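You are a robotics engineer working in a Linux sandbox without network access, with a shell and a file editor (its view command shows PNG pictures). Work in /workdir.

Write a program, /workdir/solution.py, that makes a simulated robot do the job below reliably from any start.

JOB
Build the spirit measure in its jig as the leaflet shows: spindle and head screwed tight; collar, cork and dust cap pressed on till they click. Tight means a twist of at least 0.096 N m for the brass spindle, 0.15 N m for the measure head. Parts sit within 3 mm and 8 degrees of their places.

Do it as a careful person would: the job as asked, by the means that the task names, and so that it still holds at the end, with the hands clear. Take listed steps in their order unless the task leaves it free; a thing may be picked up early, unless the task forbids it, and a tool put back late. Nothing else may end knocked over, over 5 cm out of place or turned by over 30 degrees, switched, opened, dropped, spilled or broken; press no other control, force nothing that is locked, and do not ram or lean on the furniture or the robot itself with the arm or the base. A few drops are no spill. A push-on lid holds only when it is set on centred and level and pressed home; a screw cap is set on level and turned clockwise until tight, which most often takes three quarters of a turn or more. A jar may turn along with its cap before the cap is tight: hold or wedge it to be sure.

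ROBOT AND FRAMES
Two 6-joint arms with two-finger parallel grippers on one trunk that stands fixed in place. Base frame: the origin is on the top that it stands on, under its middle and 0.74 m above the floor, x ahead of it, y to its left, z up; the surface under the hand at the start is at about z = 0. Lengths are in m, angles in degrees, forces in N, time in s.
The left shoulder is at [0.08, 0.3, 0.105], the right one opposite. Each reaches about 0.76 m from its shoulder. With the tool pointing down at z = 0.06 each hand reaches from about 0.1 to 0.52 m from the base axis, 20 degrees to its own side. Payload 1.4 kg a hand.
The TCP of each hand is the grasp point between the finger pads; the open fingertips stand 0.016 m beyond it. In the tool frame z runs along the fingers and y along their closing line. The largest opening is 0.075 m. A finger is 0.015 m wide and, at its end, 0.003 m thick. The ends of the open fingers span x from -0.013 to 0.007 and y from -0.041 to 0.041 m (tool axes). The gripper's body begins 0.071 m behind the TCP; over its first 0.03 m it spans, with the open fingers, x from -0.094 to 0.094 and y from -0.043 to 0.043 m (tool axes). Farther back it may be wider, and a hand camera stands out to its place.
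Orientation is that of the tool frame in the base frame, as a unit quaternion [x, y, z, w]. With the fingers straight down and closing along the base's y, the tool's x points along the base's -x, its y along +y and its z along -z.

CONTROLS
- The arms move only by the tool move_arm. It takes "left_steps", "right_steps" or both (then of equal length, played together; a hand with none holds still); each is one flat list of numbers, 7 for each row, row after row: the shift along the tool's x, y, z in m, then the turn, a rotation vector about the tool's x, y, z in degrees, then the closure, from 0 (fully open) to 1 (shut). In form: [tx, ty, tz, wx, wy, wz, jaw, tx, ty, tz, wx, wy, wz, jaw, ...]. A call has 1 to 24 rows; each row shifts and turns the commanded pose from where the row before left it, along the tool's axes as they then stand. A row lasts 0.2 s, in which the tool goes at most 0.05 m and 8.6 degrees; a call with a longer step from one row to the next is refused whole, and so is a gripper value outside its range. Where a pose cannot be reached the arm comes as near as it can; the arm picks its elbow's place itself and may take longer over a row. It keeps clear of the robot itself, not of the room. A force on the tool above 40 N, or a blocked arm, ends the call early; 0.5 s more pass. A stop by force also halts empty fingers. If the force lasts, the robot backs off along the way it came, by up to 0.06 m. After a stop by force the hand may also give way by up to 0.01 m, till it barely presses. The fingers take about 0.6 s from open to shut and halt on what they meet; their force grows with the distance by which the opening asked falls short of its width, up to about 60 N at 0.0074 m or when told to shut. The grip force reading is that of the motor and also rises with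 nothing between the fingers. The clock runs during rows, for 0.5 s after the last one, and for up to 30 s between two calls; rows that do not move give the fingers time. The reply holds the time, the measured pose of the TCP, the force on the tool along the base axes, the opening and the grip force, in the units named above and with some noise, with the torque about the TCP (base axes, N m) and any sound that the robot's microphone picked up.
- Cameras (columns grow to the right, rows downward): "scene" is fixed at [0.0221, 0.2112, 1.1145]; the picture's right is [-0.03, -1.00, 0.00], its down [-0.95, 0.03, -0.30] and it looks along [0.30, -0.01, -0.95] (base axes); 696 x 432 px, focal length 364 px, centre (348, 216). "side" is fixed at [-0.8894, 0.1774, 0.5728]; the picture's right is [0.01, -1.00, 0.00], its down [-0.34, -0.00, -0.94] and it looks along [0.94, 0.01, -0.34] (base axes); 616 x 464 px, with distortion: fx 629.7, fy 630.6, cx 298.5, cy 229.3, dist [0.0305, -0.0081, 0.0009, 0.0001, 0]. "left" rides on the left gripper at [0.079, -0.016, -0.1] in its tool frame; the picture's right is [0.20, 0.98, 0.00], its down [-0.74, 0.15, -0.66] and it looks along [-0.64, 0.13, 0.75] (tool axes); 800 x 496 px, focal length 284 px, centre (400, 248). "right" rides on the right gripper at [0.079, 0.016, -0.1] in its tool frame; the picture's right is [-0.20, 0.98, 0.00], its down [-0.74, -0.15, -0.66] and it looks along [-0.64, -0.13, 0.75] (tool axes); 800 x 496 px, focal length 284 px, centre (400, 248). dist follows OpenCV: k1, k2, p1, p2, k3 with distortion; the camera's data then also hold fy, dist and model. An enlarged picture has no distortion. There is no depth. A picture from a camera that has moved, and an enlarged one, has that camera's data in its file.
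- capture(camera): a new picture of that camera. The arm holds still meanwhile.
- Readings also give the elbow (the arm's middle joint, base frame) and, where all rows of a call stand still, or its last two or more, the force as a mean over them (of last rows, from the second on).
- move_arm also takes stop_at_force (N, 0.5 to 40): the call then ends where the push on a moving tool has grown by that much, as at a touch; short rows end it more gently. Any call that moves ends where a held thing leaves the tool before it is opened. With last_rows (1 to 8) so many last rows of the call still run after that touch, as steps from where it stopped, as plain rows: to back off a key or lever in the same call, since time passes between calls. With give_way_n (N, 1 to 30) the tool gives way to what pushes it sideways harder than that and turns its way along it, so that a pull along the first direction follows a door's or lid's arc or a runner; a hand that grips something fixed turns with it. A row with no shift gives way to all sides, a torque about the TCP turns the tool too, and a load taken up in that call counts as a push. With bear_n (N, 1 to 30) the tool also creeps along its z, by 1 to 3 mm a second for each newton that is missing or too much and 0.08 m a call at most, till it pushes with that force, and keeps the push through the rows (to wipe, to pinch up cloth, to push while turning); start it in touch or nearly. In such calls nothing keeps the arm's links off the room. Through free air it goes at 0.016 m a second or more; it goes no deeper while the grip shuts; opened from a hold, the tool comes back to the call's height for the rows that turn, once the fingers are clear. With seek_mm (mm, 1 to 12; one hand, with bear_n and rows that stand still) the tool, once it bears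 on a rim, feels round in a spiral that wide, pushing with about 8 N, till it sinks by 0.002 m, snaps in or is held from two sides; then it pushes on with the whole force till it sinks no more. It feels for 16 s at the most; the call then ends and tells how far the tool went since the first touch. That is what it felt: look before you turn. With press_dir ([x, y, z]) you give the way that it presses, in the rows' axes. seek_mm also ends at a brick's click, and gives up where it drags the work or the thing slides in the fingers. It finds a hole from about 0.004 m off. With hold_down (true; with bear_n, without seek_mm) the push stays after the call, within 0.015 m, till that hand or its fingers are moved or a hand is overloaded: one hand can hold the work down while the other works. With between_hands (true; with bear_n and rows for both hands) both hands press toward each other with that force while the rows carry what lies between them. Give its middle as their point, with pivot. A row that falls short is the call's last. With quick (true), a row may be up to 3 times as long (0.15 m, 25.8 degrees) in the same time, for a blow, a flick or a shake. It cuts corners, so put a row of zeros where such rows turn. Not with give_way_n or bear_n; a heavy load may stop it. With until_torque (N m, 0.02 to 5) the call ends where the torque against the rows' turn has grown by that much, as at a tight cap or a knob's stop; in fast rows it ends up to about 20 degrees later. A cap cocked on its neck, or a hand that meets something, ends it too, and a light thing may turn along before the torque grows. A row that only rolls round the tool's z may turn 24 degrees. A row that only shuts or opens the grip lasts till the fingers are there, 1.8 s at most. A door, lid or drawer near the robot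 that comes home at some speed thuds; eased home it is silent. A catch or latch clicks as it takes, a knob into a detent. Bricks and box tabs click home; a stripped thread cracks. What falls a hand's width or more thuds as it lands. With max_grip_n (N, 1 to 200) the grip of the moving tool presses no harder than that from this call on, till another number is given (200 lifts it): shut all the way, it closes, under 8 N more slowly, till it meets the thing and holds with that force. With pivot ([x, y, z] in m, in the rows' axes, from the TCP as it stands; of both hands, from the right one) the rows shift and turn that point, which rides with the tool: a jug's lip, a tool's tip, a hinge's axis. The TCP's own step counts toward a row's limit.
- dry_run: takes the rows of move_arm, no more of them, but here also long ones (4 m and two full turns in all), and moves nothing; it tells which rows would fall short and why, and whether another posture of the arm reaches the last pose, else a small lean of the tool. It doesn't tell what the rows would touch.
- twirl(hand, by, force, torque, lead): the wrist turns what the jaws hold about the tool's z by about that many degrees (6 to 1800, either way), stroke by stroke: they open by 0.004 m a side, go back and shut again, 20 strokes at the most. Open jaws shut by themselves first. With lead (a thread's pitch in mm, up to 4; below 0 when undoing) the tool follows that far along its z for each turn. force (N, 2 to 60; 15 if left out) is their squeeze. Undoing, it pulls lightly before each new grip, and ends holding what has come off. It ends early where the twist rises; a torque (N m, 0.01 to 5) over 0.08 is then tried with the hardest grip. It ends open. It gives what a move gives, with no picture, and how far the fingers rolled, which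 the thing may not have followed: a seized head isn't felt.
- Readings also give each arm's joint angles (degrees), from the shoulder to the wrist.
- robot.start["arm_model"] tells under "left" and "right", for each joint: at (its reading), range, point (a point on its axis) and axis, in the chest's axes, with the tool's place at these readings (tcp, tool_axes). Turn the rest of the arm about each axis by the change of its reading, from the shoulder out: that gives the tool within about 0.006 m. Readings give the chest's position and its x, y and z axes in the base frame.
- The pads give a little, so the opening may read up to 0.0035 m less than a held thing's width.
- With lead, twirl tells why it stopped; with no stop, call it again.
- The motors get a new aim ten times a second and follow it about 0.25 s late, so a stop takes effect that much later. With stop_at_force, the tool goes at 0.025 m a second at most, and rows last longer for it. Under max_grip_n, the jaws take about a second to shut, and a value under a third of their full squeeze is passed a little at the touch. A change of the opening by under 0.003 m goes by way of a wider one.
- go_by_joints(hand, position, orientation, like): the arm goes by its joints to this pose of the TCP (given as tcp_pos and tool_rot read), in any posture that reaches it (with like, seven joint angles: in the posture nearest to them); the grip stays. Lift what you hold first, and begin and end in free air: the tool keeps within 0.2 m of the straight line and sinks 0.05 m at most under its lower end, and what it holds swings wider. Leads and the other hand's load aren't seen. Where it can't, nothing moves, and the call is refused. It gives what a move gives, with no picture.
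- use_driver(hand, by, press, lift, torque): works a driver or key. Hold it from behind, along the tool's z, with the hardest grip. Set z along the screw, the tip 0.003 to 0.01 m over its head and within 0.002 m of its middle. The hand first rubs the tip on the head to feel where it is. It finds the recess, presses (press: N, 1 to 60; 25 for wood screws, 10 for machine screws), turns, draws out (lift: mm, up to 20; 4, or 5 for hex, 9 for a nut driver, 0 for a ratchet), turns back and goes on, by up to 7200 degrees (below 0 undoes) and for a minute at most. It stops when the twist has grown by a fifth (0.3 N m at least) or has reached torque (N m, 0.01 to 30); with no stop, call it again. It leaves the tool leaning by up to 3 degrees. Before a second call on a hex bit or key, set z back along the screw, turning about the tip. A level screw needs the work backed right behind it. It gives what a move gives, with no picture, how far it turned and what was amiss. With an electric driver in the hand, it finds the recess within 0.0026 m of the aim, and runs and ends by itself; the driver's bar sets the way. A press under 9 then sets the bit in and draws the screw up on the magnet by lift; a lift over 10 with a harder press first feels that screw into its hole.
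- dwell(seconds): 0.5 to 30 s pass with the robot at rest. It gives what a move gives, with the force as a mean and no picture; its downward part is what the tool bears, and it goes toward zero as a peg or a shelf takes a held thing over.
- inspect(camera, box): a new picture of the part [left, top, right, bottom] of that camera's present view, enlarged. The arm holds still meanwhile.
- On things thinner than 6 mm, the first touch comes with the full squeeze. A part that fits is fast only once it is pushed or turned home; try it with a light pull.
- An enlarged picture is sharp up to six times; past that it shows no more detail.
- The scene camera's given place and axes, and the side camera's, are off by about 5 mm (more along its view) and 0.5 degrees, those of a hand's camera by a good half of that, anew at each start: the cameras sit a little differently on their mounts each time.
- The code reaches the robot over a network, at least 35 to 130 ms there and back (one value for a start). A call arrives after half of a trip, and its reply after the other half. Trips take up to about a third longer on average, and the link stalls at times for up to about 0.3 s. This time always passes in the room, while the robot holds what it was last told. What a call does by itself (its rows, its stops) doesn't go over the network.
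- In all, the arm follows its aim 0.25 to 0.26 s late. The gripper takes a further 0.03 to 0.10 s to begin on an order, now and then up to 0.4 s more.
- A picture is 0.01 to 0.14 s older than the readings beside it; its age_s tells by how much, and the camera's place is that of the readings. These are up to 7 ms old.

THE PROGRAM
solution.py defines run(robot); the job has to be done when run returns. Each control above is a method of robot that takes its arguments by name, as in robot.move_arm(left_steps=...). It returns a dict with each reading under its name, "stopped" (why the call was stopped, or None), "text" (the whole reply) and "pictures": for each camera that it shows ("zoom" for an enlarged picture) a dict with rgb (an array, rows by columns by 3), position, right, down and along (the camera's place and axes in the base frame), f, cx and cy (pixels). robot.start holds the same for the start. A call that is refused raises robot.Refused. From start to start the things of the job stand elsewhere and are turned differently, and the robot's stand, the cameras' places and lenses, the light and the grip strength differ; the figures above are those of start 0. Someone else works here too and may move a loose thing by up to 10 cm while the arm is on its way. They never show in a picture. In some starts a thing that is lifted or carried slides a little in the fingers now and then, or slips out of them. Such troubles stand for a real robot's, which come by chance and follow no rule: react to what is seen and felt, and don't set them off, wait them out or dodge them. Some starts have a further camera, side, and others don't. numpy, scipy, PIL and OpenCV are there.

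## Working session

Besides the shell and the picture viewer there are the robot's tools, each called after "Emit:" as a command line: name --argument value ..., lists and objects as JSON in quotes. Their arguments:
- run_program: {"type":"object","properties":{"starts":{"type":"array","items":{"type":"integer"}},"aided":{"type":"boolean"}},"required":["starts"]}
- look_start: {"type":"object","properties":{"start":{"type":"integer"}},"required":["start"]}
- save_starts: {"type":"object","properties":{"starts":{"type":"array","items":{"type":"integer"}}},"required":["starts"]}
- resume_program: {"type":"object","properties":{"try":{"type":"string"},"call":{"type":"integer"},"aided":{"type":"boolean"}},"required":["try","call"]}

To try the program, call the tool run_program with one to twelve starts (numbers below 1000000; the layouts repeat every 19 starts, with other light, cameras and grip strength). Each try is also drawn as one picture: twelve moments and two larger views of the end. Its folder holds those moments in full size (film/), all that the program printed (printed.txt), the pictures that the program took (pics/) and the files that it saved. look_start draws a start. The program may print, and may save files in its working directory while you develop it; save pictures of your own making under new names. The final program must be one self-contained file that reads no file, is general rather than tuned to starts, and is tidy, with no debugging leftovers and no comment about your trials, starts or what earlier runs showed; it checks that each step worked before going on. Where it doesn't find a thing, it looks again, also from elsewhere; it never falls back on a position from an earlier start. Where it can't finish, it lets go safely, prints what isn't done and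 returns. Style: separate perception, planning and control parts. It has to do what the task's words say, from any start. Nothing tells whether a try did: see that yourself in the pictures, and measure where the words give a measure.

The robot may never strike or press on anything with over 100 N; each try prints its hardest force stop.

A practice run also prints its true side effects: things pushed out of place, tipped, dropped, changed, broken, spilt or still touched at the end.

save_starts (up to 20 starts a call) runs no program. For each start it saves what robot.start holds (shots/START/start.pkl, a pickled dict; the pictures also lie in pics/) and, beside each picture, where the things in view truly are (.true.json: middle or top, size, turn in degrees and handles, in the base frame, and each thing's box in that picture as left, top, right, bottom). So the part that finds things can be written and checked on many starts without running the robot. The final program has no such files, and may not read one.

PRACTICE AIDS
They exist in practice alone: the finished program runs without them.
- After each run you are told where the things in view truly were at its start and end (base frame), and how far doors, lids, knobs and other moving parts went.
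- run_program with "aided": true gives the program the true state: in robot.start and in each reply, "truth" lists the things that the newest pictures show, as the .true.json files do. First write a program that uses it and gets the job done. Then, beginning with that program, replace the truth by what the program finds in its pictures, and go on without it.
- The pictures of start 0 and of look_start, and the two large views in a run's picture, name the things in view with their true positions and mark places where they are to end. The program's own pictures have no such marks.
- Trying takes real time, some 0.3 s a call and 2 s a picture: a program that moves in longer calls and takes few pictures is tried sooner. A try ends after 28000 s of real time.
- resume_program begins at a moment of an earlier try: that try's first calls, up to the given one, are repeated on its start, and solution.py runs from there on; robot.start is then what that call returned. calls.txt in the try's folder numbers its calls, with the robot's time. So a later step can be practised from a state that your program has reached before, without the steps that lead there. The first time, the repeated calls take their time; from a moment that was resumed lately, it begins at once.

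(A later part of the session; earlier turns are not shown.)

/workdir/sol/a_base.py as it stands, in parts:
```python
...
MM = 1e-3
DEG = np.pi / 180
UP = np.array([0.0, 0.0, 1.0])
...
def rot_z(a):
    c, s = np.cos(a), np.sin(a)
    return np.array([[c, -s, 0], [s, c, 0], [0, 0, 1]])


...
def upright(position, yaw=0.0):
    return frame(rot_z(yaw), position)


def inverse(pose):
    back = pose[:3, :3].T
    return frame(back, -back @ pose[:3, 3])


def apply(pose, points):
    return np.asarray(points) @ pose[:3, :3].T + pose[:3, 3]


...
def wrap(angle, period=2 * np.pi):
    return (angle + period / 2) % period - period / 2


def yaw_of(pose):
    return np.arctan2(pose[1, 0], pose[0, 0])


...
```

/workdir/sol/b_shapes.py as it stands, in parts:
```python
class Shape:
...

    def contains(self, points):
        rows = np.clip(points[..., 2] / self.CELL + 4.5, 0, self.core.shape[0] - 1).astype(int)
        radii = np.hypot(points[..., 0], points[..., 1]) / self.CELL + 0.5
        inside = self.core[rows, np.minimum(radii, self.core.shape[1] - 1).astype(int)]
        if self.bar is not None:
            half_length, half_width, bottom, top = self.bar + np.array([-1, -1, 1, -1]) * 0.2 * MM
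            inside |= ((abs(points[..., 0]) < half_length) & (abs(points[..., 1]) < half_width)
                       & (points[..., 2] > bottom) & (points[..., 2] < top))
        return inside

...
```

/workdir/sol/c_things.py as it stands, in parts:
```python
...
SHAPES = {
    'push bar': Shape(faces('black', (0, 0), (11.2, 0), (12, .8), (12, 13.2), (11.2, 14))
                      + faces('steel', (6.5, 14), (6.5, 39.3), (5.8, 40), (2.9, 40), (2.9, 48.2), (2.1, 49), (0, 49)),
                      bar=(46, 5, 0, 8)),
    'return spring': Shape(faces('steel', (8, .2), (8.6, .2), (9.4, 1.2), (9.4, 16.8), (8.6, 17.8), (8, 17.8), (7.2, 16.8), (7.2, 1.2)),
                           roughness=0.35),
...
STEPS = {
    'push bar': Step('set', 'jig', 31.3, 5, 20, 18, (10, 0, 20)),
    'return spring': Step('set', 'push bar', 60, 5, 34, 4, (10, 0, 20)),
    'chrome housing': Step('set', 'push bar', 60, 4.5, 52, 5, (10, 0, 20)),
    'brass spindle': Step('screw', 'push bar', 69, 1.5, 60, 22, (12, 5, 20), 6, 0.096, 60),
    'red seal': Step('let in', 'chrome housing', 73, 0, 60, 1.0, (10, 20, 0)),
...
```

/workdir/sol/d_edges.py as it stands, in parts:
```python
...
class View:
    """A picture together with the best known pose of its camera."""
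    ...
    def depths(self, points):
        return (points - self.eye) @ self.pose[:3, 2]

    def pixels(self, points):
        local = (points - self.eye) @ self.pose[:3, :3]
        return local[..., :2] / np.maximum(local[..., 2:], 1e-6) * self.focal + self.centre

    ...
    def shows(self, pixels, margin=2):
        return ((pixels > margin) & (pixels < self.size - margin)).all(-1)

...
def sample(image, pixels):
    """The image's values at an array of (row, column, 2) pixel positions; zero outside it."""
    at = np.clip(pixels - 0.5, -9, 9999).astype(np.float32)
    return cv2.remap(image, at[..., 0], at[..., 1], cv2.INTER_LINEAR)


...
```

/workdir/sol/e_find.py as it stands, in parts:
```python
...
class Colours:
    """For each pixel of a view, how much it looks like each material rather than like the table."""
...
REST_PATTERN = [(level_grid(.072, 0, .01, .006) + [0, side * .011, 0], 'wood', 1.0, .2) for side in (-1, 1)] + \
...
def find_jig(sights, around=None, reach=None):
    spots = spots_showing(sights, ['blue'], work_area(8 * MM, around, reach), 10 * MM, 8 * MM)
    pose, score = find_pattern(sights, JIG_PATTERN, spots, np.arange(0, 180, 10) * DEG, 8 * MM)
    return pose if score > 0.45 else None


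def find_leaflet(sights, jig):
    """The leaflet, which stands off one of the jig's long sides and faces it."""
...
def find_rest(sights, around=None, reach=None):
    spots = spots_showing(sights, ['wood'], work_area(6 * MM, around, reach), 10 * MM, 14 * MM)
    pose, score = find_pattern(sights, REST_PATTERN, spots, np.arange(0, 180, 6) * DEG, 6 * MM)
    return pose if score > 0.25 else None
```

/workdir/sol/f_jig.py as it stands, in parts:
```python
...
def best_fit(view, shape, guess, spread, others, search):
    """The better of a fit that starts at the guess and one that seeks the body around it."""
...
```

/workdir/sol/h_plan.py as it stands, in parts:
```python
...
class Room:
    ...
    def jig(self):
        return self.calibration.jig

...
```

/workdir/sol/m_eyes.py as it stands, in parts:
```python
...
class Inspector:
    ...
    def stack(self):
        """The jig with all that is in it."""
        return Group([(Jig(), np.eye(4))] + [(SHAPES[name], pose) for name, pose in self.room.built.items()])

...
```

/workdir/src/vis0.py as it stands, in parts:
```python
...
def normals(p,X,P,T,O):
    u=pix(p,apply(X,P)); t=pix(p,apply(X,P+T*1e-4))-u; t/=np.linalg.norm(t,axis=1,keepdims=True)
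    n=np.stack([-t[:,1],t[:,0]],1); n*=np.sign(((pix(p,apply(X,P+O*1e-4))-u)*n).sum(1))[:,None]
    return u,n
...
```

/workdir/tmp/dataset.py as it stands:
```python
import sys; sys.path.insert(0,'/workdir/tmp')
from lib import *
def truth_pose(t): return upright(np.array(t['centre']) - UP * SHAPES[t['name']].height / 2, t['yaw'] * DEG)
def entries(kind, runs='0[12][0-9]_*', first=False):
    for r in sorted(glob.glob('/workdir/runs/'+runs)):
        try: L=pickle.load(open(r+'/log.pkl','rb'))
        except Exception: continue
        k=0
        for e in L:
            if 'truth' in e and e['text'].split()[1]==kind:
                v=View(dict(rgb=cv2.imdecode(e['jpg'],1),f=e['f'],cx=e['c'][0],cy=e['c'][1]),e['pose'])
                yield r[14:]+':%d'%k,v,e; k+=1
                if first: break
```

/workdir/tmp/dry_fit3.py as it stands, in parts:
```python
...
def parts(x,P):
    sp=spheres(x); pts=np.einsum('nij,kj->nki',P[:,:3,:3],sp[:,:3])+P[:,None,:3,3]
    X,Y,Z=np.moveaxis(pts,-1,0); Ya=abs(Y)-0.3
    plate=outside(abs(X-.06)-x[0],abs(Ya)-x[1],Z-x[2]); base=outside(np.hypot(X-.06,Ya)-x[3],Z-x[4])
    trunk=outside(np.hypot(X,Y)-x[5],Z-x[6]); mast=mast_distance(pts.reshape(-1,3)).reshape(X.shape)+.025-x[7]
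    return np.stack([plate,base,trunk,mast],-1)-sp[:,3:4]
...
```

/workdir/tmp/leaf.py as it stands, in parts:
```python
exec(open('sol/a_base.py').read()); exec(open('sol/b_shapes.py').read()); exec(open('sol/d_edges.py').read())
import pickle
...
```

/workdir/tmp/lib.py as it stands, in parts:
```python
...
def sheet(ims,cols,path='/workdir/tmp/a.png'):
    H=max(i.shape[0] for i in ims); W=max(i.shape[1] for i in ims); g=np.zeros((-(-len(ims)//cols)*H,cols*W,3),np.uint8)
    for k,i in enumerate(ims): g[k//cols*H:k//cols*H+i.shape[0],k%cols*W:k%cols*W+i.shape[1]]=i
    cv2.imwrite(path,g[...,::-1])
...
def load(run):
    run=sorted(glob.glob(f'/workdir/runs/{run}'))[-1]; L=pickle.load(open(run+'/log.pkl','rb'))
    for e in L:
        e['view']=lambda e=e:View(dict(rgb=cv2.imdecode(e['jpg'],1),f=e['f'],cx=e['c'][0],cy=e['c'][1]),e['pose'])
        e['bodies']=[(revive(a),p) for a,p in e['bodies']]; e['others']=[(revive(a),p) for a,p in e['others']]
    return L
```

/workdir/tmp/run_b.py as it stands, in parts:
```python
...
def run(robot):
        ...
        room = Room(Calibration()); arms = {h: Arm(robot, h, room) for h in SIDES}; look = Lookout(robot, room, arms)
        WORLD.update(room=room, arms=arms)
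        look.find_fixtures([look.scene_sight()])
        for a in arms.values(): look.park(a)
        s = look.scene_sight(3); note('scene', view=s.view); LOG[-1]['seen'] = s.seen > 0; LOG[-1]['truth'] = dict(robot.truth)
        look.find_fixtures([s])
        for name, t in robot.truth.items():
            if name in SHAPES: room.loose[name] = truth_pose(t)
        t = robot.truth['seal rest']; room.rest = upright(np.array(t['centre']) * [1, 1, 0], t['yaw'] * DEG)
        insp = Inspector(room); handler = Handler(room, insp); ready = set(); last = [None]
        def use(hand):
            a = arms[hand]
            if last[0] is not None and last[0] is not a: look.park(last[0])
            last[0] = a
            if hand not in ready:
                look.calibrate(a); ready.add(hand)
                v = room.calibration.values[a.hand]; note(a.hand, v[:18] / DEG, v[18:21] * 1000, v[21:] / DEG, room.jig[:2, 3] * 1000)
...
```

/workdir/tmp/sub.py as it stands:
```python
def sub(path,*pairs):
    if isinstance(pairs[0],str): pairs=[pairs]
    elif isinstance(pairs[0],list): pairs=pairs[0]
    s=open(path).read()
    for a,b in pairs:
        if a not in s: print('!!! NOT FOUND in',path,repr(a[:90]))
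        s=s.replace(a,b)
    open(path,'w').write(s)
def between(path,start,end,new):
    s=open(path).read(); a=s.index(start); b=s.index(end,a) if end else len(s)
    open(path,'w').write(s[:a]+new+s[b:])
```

View /workdir/tmp/a.png

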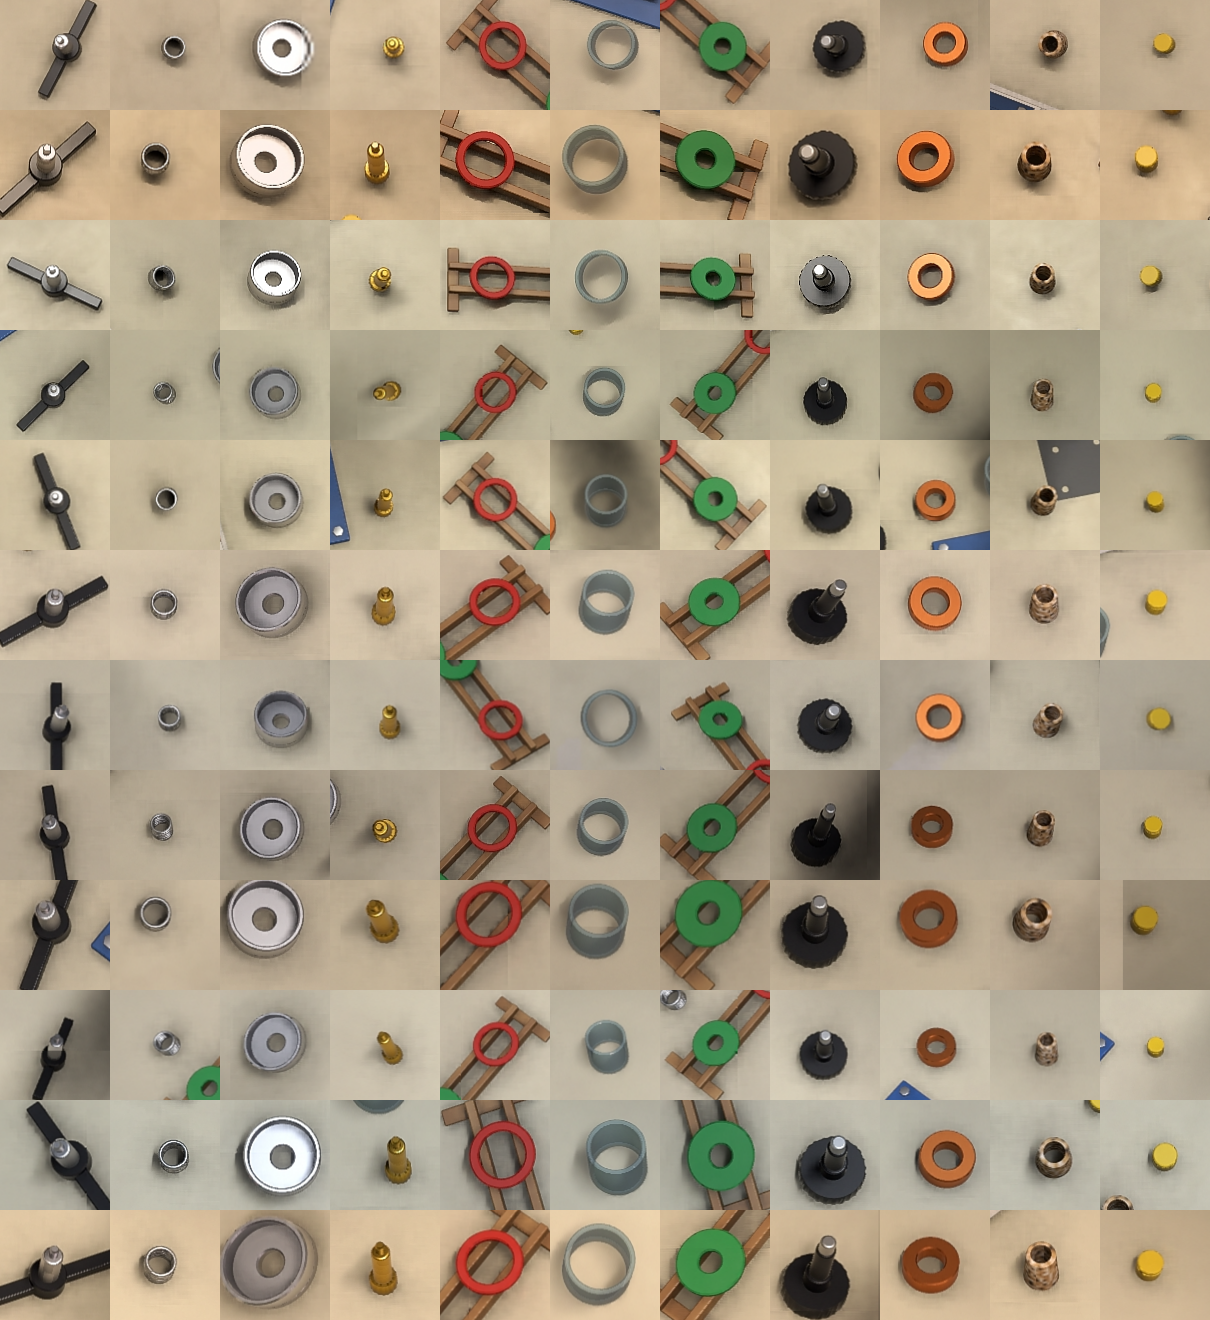

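```bash
cd /workdir/tmp && cat > mkset.py <<'EOF'
# refined part poses per view (the camera is off by some mm) and colour samples per part
from dataset import *
OUT=[]
for kind in ('scene','wide'):
  for tag,v,e in entries(kind):
    if kind=='scene' and not tag.endswith(':0'): continue
    if kind=='wide' and int(tag.split(':')[1])>1: continue
    c=Colours(v,~e['seen']); parts={}
    for n in STEPS:
        t=e['truth'].get(n)
        if t is None or t['tilt']>5: continue
        g=truth_pose(t); px=v.pixels(np.array(t['centre']))
        if not v.shows(px,15) or v.depths(g[:3,3])<.03 or not e['seen'][int(px[1]),int(px[0])]: continue
        f=best_fit(v,SHAPES[n],g,np.array([10*MM,10*MM,.5*MM,.1*DEG,.1*DEG,1*DEG]),[],12*MM)
        parts[n]=(f.pose,f.support,v.focal/v.depths(g[:3,3])/1000)
    OUT.append(dict(tag=tag,kind=kind,rgb=v.rgb.astype(np.uint8),f=v.focal,c=v.centre,pose=v.pose,seen=e['seen'],truth=e['truth'],parts=parts))
    print(kind,tag,' '.join('%.2f'%parts[n][1] if n in parts else ' -- ' for n in STEPS), np.median([(p[0]-truth_pose(e['truth'][n]))[:2,3] for n,p in parts.items()] or [[0,0]],0)*1000)
pickle.dump(OUT,open('det.pkl','wb'))
EOF
time python mkset.py
```

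```text
scene 013_start1:0 0.76 0.61 0.61 0.81 0.84 0.79 0.84 0.65 0.81 0.78 0.71 [ 2.73 -5.61]
scene 013_start10:0 0.84 0.63 0.66 0.75 0.85 0.82 0.78 0.66 0.87 0.76 0.86 [ 7.75 -6.92]
scene 013_start11:0 0.82 0.74 0.52 0.67 0.88 0.72 0.66 0.66 0.67 0.83 0.94 [-3.13 -3.55]
scene 013_start13:0 0.85 0.78 0.59 0.85 0.76 0.74 0.73 0.79 0.93 0.86 0.88 [3.23 6.22]
scene 013_start2:0 0.90 0.69 0.56 0.85 0.65 0.91 0.77 0.79 0.77 0.85 0.89 [-5.88 -1.54]
scene 013_start4:0 0.87 0.73 0.57 0.75 0.81 0.87 0.82 0.74 0.96 0.81 0.96 [ 0.77 -3.3 ]
scene 013_start7:0 0.85 0.66 0.63 0.60 0.81 0.79 0.77 0.75 0.72 0.80 0.95 [0.28 7.84]
scene 013_start9:0 0.90 0.75 0.59 0.77 0.83 0.85 0.80 0.79 0.92 0.85 0.87 [-10.19   5.24]
scene 014_start0:0 0.84 0.57 0.57 0.76 0.83 0.79 0.81 0.76 0.84 0.78 0.96 [-7.41  4.99]
scene 014_start1:0 0.77 0.62 0.61 0.81 0.84 0.80 0.83 0.64 0.81 0.79 0.72 [ 2.72 -5.54]
scene 014_start12:0 0.88 0.80 0.67 0.78 0.73 0.90 0.71 0.66 0.81 0.73 0.92 [11.02 -0.71]
scene 014_start13:0 0.85 0.78 0.59 0.84 0.76 0.74 0.73 0.79 0.93 0.86 0.88 [3.23 6.22]
scene 014_start15:0 0.88 0.80 0.56 0.87 0.82 0.95 0.80 0.77 0.97 0.81 0.94 [-9.93  0.29]
scene 014_start3:0 0.78 0.67 0.56 0.70 0.79 0.81 0.73 0.72 0.94 0.76 0.95 [  2.38 -14.43]
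scene 014_start7:0 0.85 0.65 0.63 0.59 0.81 0.79 0.78 0.74 0.71 0.80 0.95 [0.28 7.85]
scene 014_start9:0 0.89 0.75 0.59 0.76 0.84 0.85 0.81 0.79 0.92 0.85 0.87 [-10.18   5.25]
scene 018_start19:0 0.65 0.71 0.62 0.78 0.93 0.73 0.84 0.55 0.74 0.66 0.90 [-3.96 10.12]
scene 018_start20:0 0.79 0.77 0.52 0.79 0.70 0.89 0.82 0.62 0.76 0.78 0.86 [ 3.55 -6.04]
scene 018_start21:0 0.73 0.74 0.56 0.67 0.78 0.75 0.72 0.69 0.71 0.84 0.87 [ 2.32 -1.04]
scene 018_start22:0 0.71 0.72 0.60 0.84 0.85 0.74 0.76 0.76 0.95 0.79 0.96 [-6.83  5.01]
scene 018_start24:0 0.74 0.67 0.58 0.80 0.90 0.60 0.82 0.61 0.83 0.77 0.94 [-0.14  5.36]
scene 018_start25:0 0.88 0.81 0.52 0.77 0.78 0.93 0.73 0.79 0.84 0.85 0.94 [1.47 0.69]
scene 018_start26:0 0.89 0.59 0.57 0.78 0.78 0.74 0.77 0.62 0.73 0.77 0.95 [ 5.05 -2.65]
scene 018_start27:0 0.91 0.70 0.62 0.64 0.76 0.88 0.72 0.72 0.92 0.81 0.89 [-0.41  3.51]
scene 018_start28:0 0.89 0.83 0.51 0.79 0.80 0.82 0.79 0.61 0.89 0.71 0.84 [11.52  3.32]
scene 018_start29:0 0.88 0.63 0.57 0.80 0.76 0.87 0.75 0.58 0.94 0.75 0.97 [-2.52  0.82]
scene 018_start31:0 0.86 0.78 0.65 0.82 0.86 0.86 0.71 0.63 0.85 0.74 0.90 [-4.63 -4.73]
scene 018_start32:0 0.82 0.81 0.58 0.84 0.81 0.74 0.71 0.73 0.88 0.82 0.86 [1.78 1.89]
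wide 013_start1:0 0.87  --   --  0.91  --  0.73  --  0.87 0.87 0.80 0.96 [-1.48  0.06]
wide 013_start1:1 0.86 0.79  --  0.81  --  0.79  --  0.84 0.92 0.84 0.96 [4.06 3.15]
wide 013_start10:0 0.68  --   --  0.87  --  0.82  --  0.85 0.86 0.73 0.72 [5.66 1.31]
wide 013_start10:1 0.82  --   --  0.88  --  0.80  --  0.74 0.75  --  0.96 [-0.49 -2.66]
wide 013_start11:0 0.87 0.84 0.71  --  0.61 0.50 0.74  --   --  0.75 0.97 [8.5 7.6]
wide 013_start11:1 0.22 0.87  --  0.92  --  0.66  --   --  0.85 0.75 0.96 [5.3  7.67]
wide 013_start13:0 0.66 0.81  --  0.78  --  0.84  --  0.87 0.78 0.46 0.77 [7.39 1.7 ]
wide 013_start13:1 0.82  --   --   --   --   --   --  0.87  --  0.87 0.96 [ 4.03 -5.43]
wide 013_start2:0 0.84  --   --  0.88  --  0.79  --  0.86 0.81 0.72 0.69 [-3.64  0.66]
wide 013_start2:1 0.37  --   --  0.93  --  0.80  --  0.88 0.57 0.32 0.69 [-14.3   -6.06]
wide 013_start4:0 0.79 0.71  --  0.86  --  0.47  --  0.88 0.89 0.68 0.91 [-0.99 -1.22]
wide 013_start4:1 0.84 0.73  --  0.89  --  0.80  --  0.85 0.87 0.88 0.95 [ 0.87 -0.18]
wide 013_start7:0  --  0.86  --  0.94  --  0.72  --  0.86 0.92 0.67 0.69 [-1.26  4.2 ]
wide 013_start7:1  --  0.75  --  0.90  --   --   --  0.85 0.94 0.73 0.60 [-3.49  4.73]
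wide 013_start9:0 0.58 0.84 0.54  --   --  0.74  --  0.77  --   --  0.85 [ 0.44 -6.35]
wide 013_start9:1 0.87  --  0.57 0.85  --  0.84  --  0.79 0.82 0.89 0.94 [-2.15 -8.15]
wide 014_start0:0  --  0.78 0.70 0.89 0.66 0.80 0.67 0.72  --  0.78  --  [-9.19  2.  ]
wide 014_start0:1 0.84  --   --  0.88 0.50 0.71  --  0.70 0.80 0.74 0.88 [-1.09 -5.08]
wide 014_start1:0 0.78 0.67  --  0.87  --  0.79  --  0.92 0.88 0.93 0.83 [-1.62  2.81]
wide 014_start1:1 0.86 0.70  --  0.83  --  0.79  --  0.84 0.79 0.84 0.97 [4.15 3.85]
wide 014_start12:0  --  0.74 0.61 0.94  --  0.82  --  0.86 0.95 0.86 0.99 [2.11 4.56]
wide 014_start12:1  --  0.71  --  0.90  --   --   --  0.86 0.53 0.84 0.92 [2.05 6.84]
wide 014_start13:0 0.68 0.82  --  0.81  --  0.83  --  0.88 0.75 0.42 0.79 [6.78 0.33]
wide 014_start13:1 0.83  --   --  0.81 0.50  --  0.78 0.90 0.88 0.74 0.78 [ 4.41 -2.28]
wide 014_start15:0 0.87 0.82  --  0.94  --  0.76  --  0.26 0.81 0.78 0.67 [7.17 7.73]
wide 014_start15:1  --  0.91  --  0.95 0.69  --   --  0.20 0.86  --  0.89 [8.9  4.62]
wide 014_start3:0 0.67  --  0.50  --   --  0.58  --  0.87 0.82 0.74 0.69 [ 0.1 -3.6]
wide 014_start3:1 0.66 0.66 0.54  --   --  0.75  --  0.88 0.33 0.71 0.80 [-3.86 -7.38]
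wide 014_start7:0  --  0.79  --  0.95  --  0.71  --  0.86 0.93 0.65 0.69 [-1.94  3.72]
wide 014_start7:1  --  0.74  --  0.92  --   --   --  0.83 0.96 0.73 0.58 [-4.38  2.79]
wide 014_start9:0 0.59 0.68 0.50  --   --  0.76  --  0.72  --   --  0.88 [-0.61 -6.93]
wide 014_start9:1 0.87  --  0.61 0.85  --  0.84  --  0.80 0.80 0.91 0.91 [-2.57 -7.59]
real	0m35.645s
user	0m34.006s
sys	0m2.258s
```

```bash
cd /workdir/tmp && cat > cols.py <<'EOF'
from dataset import *
S=pickle.load(open('det.pkl','rb'))
def V(d): return View(dict(rgb=d['rgb'],f=d['f'],cx=d['c'][0],cy=d['c'][1]),d['pose'])
def skin(shape,count=80):
    a,b=shape.corners,np.roll(shape.corners,-1,0)
    area=np.cumsum(np.linalg.norm(b-a,axis=1)*(a+b)[:,0])
    u=(np.arange(count)+.5)/count*area[-1]; k=np.searchsorted(area,u); t=(u-np.r_[0,area][k])/np.diff(np.r_[0,area])[k]
    r,z=(a[k]+(b[k]-a[k])*t[:,None]-shape.normals[k]*0.8*MM).T; phi=np.arange(count)*2.4
    return np.stack([r*np.cos(phi),r*np.sin(phi),z],1),np.array(shape.materials)[k]
X={}
seen=set()
for d in S:
    key=(d['tag'].split('start')[1],d['kind'])
    if key in seen: continue
    seen.add(key)
    v=V(d); c=Colours(v,~d['seen'])
    for n,(p,sup,sc) in d['parts'].items():
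        if sup<.48: continue
        pts,m=skin(SHAPES[n],200); px=v.pixels(apply(p,pts)); ok=v.shows(px)&(sample(c.seen,px[None])[0]>.9)
        f=sample(c.features,px[None])[0]
        for mat in set(m): X.setdefault((mat,n) if mat=='steel' else (mat,''),[]).append(f[ok&(m==mat)])
    t=d['truth'].get('seal rest')
    if d['kind']=='scene' and t:
        off=np.median([(p[0]-truth_pose(d['truth'][n]))[:3,3] for n,p in d['parts'].items() if 'seal' in n],0)
        P=upright(np.array(t['centre'])*[1,1,0]+off,t['yaw']*DEG)
        pts=np.vstack([p for p,*_ in REST_PATTERN]); pts=pts[abs(abs(pts[:,0])-.037)>.023]
        X.setdefault(('wood',''),[]).append(sample(c.features,v.pixels(apply(P,pts))[None])[0])
    # table beside parts
    for n,(p,sup,sc) in d['parts'].items():
        if 'seal' in n or 'bar' in n or SHAPES[n].height>.03: continue
        pts=np.array([rot_z(a)[:,0] for a in np.arange(16)*np.pi/8])*(SHAPES[n].radius+.012); px=v.pixels(apply(p,pts)); ok=v.shows(px)&(sample(c.seen,px[None])[0]>.9)
        X.setdefault(('table',''),[]).append(sample(c.features,px[None])[0][ok])
X={k:np.vstack(v) for k,v in X.items()}; pickle.dump(X,open('colX.pkl','wb'))
ims=[]
for k,x in X.items():
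    print(k,len(x),np.percentile(x,[5,25,50,75,95],axis=0).T.round(2).tolist())
    for (i,j),rng in (((0,1),((-1.2,1.6),(-2,.7))),((1,2),((-.5,.5),(-2.6,.8)))):
        im=np.full((250,250,3),255,np.uint8)
        def P(a,b): return np.stack([(a-rng[0][0])/np.ptp(rng[0])*250,(rng[1][1]-b)/np.ptp(rng[1])*250],-1).astype(int).clip(0,249)
        for y,col in ((X['table',''],(255,150,150)),(x,(0,0,0))):
            q=P(y[:3000*3:3,i],y[:3000*3:3,j]); im[q[:,1],q[:,0]]=col
        cv2.putText(im,' '.join(k),(3,14),0,.45,(0,0,255)); im[:,0]=im[0]=128; ims.append(im)
sheet(ims,6)
EOF
python cols.py
```

```text
(np.str_('black'), '') 12637 [[-0.05, -0.03, -0.0, 0.01, 0.04], [-0.04, 0.01, 0.06, 0.13, 0.19], [-2.09, -1.65, -1.36, -0.96, -0.25]]
(np.str_('steel'), 'push bar') 3439 [[-0.06, -0.03, -0.01, 0.0, 0.01], [0.0, 0.03, 0.07, 0.13, 0.16], [-0.82, -0.5, -0.34, -0.2, 0.21]]
(np.str_('steel'), 'return spring') 7762 [[-0.06, -0.04, -0.02, -0.0, 0.01], [-0.0, 0.03, 0.07, 0.11, 0.14], [-0.96, -0.63, -0.43, -0.19, 0.07]]
(np.str_('chrome'), '') 6061 [[-0.08, -0.04, -0.03, -0.0, 0.01], [-0.0, 0.04, 0.13, 0.15, 0.18], [-0.85, -0.47, -0.26, -0.06, 0.38]]
(np.str_('brass'), '') 8591 [[0.08, 0.16, 0.2, 0.23, 0.26], [-1.1, -0.9, -0.67, -0.49, -0.3], [-1.16, -0.84, -0.68, -0.5, -0.19]]
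(np.str_('red'), '') 5600 [[0.67, 0.9, 0.98, 1.05, 1.14], [-0.12, -0.03, 0.0, 0.03, 0.06], [-1.14, -0.85, -0.73, -0.66, -0.57]]
(np.str_('glass'), '') 8460 [[-0.22, -0.14, -0.12, -0.1, -0.07], [0.04, 0.07, 0.09, 0.11, 0.15], [-0.75, -0.56, -0.47, -0.32, -0.16]]
(np.str_('green'), '') 5200 [[-0.93, -0.86, -0.8, -0.73, -0.51], [-0.48, -0.44, -0.42, -0.39, -0.34], [-0.92, -0.71, -0.65, -0.62, -0.55]]
(np.str_('steel'), 'measure head') 468 [[-0.06, -0.04, -0.02, -0.01, 0.0], [0.01, 0.04, 0.08, 0.12, 0.14], [-0.68, -0.49, -0.36, -0.18, 0.16]]
(np.str_('copper'), '') 8496 [[0.21, 0.38, 0.49, 0.54, 0.6], [-0.69, -0.53, -0.45, -0.32, -0.15], [-1.29, -1.01, -0.82, -0.54, -0.07]]
(np.str_('cork'), '') 8496 [[0.06, 0.1, 0.14, 0.17, 0.24], [-0.31, -0.19, -0.13, -0.08, -0.03], [-1.36, -0.89, -0.57, -0.31, -0.02]]
(np.str_('yellow'), '') 9390 [[0.06, 0.1, 0.12, 0.14, 0.17], [-1.3, -1.02, -0.81, -0.57, -0.26], [-1.27, -0.79, -0.42, -0.26, -0.09]]
('wood', '') 864 [[0.14, 0.19, 0.22, 0.24, 0.26], [-0.28, -0.23, -0.2, -0.15, -0.08], [-0.84, -0.49, -0.42, -0.33, -0.2]]
('table', '') 3211 [[-0.01, -0.0, -0.0, 0.0, 0.12], [-0.12, -0.0, 0.0, 0.01, 0.01], [-0.67, -0.04, 0.02, 0.08, 0.12]]
```

View /workdir/tmp/a.png

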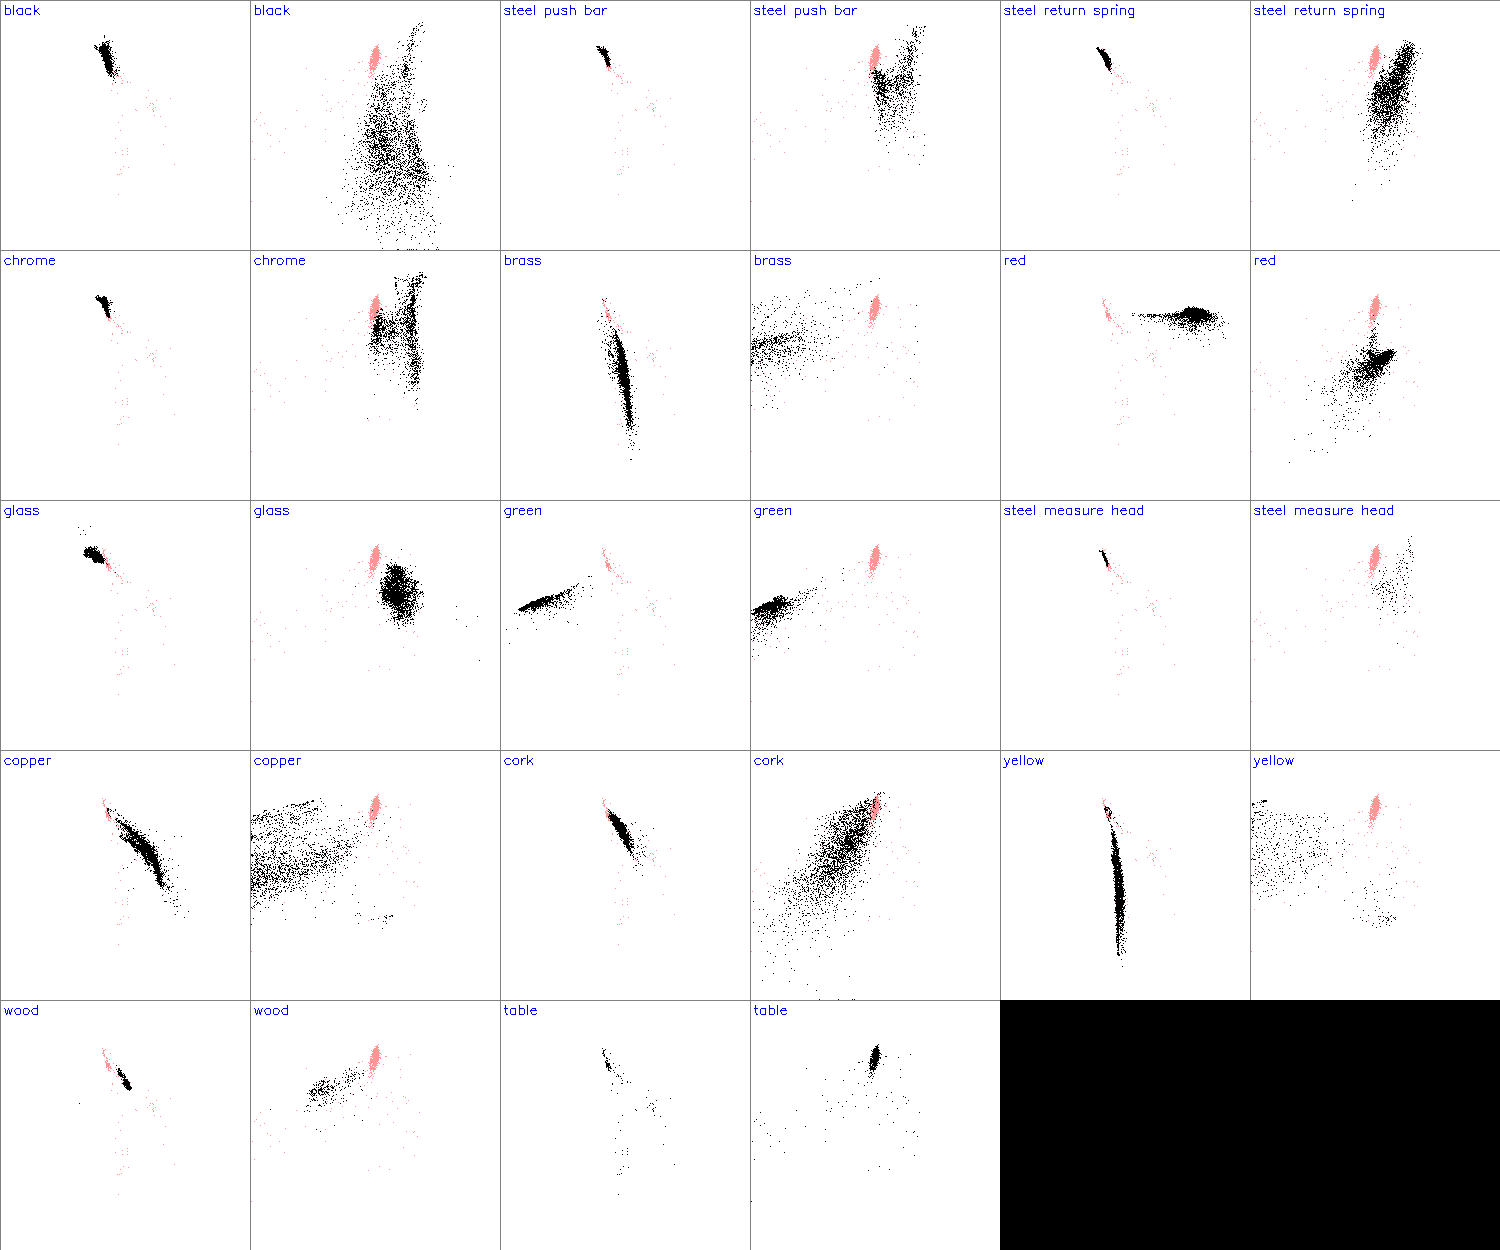

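```bash
cd /workdir && cat > tmp/edit.py <<'EOF'
import sys; sys.path.insert(0,'tmp')
from sub import *
between('sol/e_find.py',"    'wood':","}\n","""    'wood': [(.21, -.19, -.47, .045, .065, .25)],
    'black': [(0, .06, -1.45, .035, .08, .5)],
    'steel': [(-.02, .08, -.4, .025, .05, .35)],
    'chrome': [(-.03, .13, -.2, .03, .04, .4), (-.01, .04, -.45, .02, .03, .25)],
    'glass': [(-.125, .09, -.45, .045, .035, .22)],
    'brass': [(.19, -.7, -.68, .06, .26, .33)],
    'yellow': [(.12, -.82, -.53, .04, .3, .37)],
    'copper': [(.47, -.44, -.76, .12, .17, .38)],
    'cork': [(.14, -.14, -.6, .055, .085, .42)],
    'red': [(.97, 0, -.76, .17, .08, .27)],
    'green': [(-.78, -.42, -.68, .15, .07, .25)],
""")
sub('sol/b_shapes.py','''    def contains(self, points):
        rows =''','''    def skin(self, count=60):
        """Points spread evenly just under the surface, and the material at each."""
        steps = np.roll(self.corners, -1, 0) - self.corners
        areas = np.r_[0, np.cumsum(np.linalg.norm(steps, axis=1) * (2 * self.corners + steps)[:, 0] + 1e-12)]
        share, face = np.modf(np.interp((np.arange(count) + 0.5) / count * areas[-1], areas, np.arange(len(areas))))
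        face, phi = face.astype(int), np.arange(count) * 2.4
        r, z = (self.corners[face] + steps[face] * share[:, None] - self.normals[face] * 0.9 * MM).T
        points, materials = np.stack([r * np.cos(phi), r * np.sin(phi), z], 1), np.array(self.materials)[face]
        if self.bar is not None:
            along = np.outer(np.linspace(-0.95, 0.95, count // 2), [self.extent, 0, 0]) + UP * self.bar[2:].mean()
            points, materials = np.vstack([points, along]), np.r_[materials, materials[:1].repeat(len(along))]
        return points, materials

    def contains(self, points):
        rows =''')
EOF
python tmp/edit.py && cd tmp && cat > det1.py <<'EOF'
from dataset import *
S=pickle.load(open('det.pkl','rb'))
def V(d): return View(dict(rgb=d['rgb'],f=d['f'],cx=d['c'][0],cy=d['c'][1]),d['pose'])
P=[]
for d in S:
    if d['kind']!='scene': continue
    v=V(d); c=Colours(v,~d['seen']); jig=find_jig([c]); lf=find_leaflet([c],jig)
    if (lf[:3,3]-jig[:3,3])@jig[:3,1]<0: jig=jig@upright((0,0,0),np.pi)
    d['jig'],d['leaflet']=jig,lf
    P+=[apply(inverse(jig),p[0][:3,3]) for p in d['parts'].values()]
    t0=time.time(); r=find_rest([c]); t=d['truth']['seal rest']; off=np.median([(p[0]-truth_pose(d['truth'][n]))[:3,3] for n,p in d['parts'].items()],0)
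    tl=d['truth']['leaflet']
    print(d['tag'],'rest',None if r is None else ((r[:3,3]-t['centre']-off)[:2]*1000, round(wrap(yaw_of(r)-t['yaw']*DEG,np.pi)/DEG,1)),'%.1fs'%(time.time()-t0),'leaflet',(lf[:3,3]-tl['centre']-off)[:2]*1000,round(wrap(yaw_of(lf)-tl['yaw']*DEG,np.pi)/DEG,1),apply(inverse(jig),lf[:3,3])[:2])
P=np.array(P); print(P.min(0),P.max(0),np.linalg.norm(P,axis=1).max())
pickle.dump(S,open('det.pkl','wb'))
EOF
python det1.py
```

```text
013_start1:0 rest (array([ -39.86, -419.25]), np.float64(7.0)) 0.3s leaflet [  3.65 -12.46] 0.5 [0.05 0.29]
013_start10:0 rest (array([-1.58,  3.28]), np.float64(0.6)) 0.3s leaflet [ -8.77 -10.51] 0.5 [-0.08  0.3 ]
013_start11:0 rest (array([-414.36,   81.27]), np.float64(-36.3)) 0.3s leaflet [-15.28   0.48] 0.8 [-0.01  0.27]
013_start13:0 rest (array([-3.59, -1.44]), np.float64(0.4)) 0.3s leaflet [-10.62  -7.82] 2.2 [-0.01  0.27]
013_start2:0 rest (array([  -5.13, -598.6 ]), np.float64(-62.5)) 0.4s leaflet [-7.37 -3.8 ] 0.2 [0.09 0.29]
013_start4:0 rest (array([ 0.81, -1.7 ]), np.float64(0.1)) 0.2s leaflet [-13.73  -9.6 ] 4.5 [-0.07  0.27]
013_start7:0 rest (array([-254.34, -721.56]), np.float64(5.4)) 0.2s leaflet [ -0.05 -11.23] 0.6 [-0.09  0.31]
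013_start9:0 rest (array([ 0.08, -2.88]), np.float64(0.1)) 0.3s leaflet [ -4.25 -16.3 ] 4.0 [-0.01  0.3 ]
014_start0:0 rest (array([-0.38,  2.59]), np.float64(1.6)) 0.3s leaflet [-10.6    2.04] 1.7 [-0.09  0.29]
014_start1:0 rest (array([ -45.85, -417.46]), np.float64(3.6)) 0.3s leaflet [  3.66 -12.38] 0.8 [0.05 0.29]
014_start12:0 rest (array([-224.1 , -520.37]), np.float64(-33.9)) 0.3s leaflet [  1.13 -13.64] 1.0 [-0.02  0.33]
014_start13:0 rest (array([-3.58, -1.44]), np.float64(0.4)) 0.3s leaflet [-10.62  -7.82] 2.2 [-0.01  0.27]
014_start15:0 rest (array([-0.23,  0.13]), np.float64(0.7)) 0.3s leaflet [ 10.26 -10.04] 1.0 [0.1  0.28]
014_start3:0 rest (array([-3.4 ,  0.21]), np.float64(0.2)) 0.2s leaflet [-8.67 -9.64] 1.3 [-0.04  0.3 ]
014_start7:0 rest (array([-254.76, -721.93]), np.float64(4.6)) 0.3s leaflet [ -0.73 -12.35] 1.0 [-0.09  0.3 ]
014_start9:0 rest (array([ 0.08, -2.89]), np.float64(0.1)) 0.3s leaflet [ -4.74 -15.89] 3.7 [-0.01  0.3 ]
018_start19:0 rest (array([-490.45,  306.16]), np.float64(53.7)) 0.4s leaflet [-6.71  6.46] 0.8 [-0.1   0.29]
018_start20:0 rest (array([ 1.41, -1.46]), np.float64(-1.6)) 0.2s leaflet [  2.83 -15.34] 0.2 [0.05 0.29]
018_start21:0 rest (array([  55.47, -597.6 ]), np.float64(25.6)) 0.3s leaflet [  0.31 -14.87] -0.1 [0.09 0.28]
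018_start22:0 rest (array([-2.86, -1.23]), np.float64(-0.1)) 0.2s leaflet [-9.46  2.62] 1.3 [-0.05  0.3 ]
018_start24:0 rest (array([-1.63,  0.86]), np.float64(-0.1)) 0.2s leaflet [-9.17 -1.78] 0.2 [0.   0.28]
018_start25:0 rest (array([ 0.22, -0.69]), np.float64(-0.5)) 0.3s leaflet [  6.65 -17.49] 1.4 [0.13 0.27]
018_start26:0 rest (array([-121.18, -861.85]), np.float64(62.0)) 0.4s leaflet [-4.09 -0.91] -1.8 [-0.1   0.31]
018_start27:0 rest (array([1.9 , 2.49]), np.float64(0.1)) 0.3s leaflet [-13.36 -11.74] 3.0 [-0.03  0.27]
018_start28:0 rest (array([ 3.64, -2.04]), np.float64(-0.4)) 0.3s leaflet [  0.48 -16.47] 1.8 [-0.01  0.3 ]
018_start29:0 rest (array([-0.32, -1.82]), np.float64(0.2)) 0.3s leaflet [-8.07 -3.76] -0.0 [-0.09  0.3 ]
018_start31:0 rest (array([-211.81, -469.61]), np.float64(69.6)) 0.3s leaflet [  1.81 -18.22] 1.0 [-0.01  0.33]
018_start32:0 rest (array([2.37, 1.33]), np.float64(-0.4)) 0.3s leaflet [-15.41  -9.9 ] 3.8 [-0.    0.27]
[-0.49 -0.26 -0.  ] [0.39 0.22 0.01] 0.4954166927452563
```

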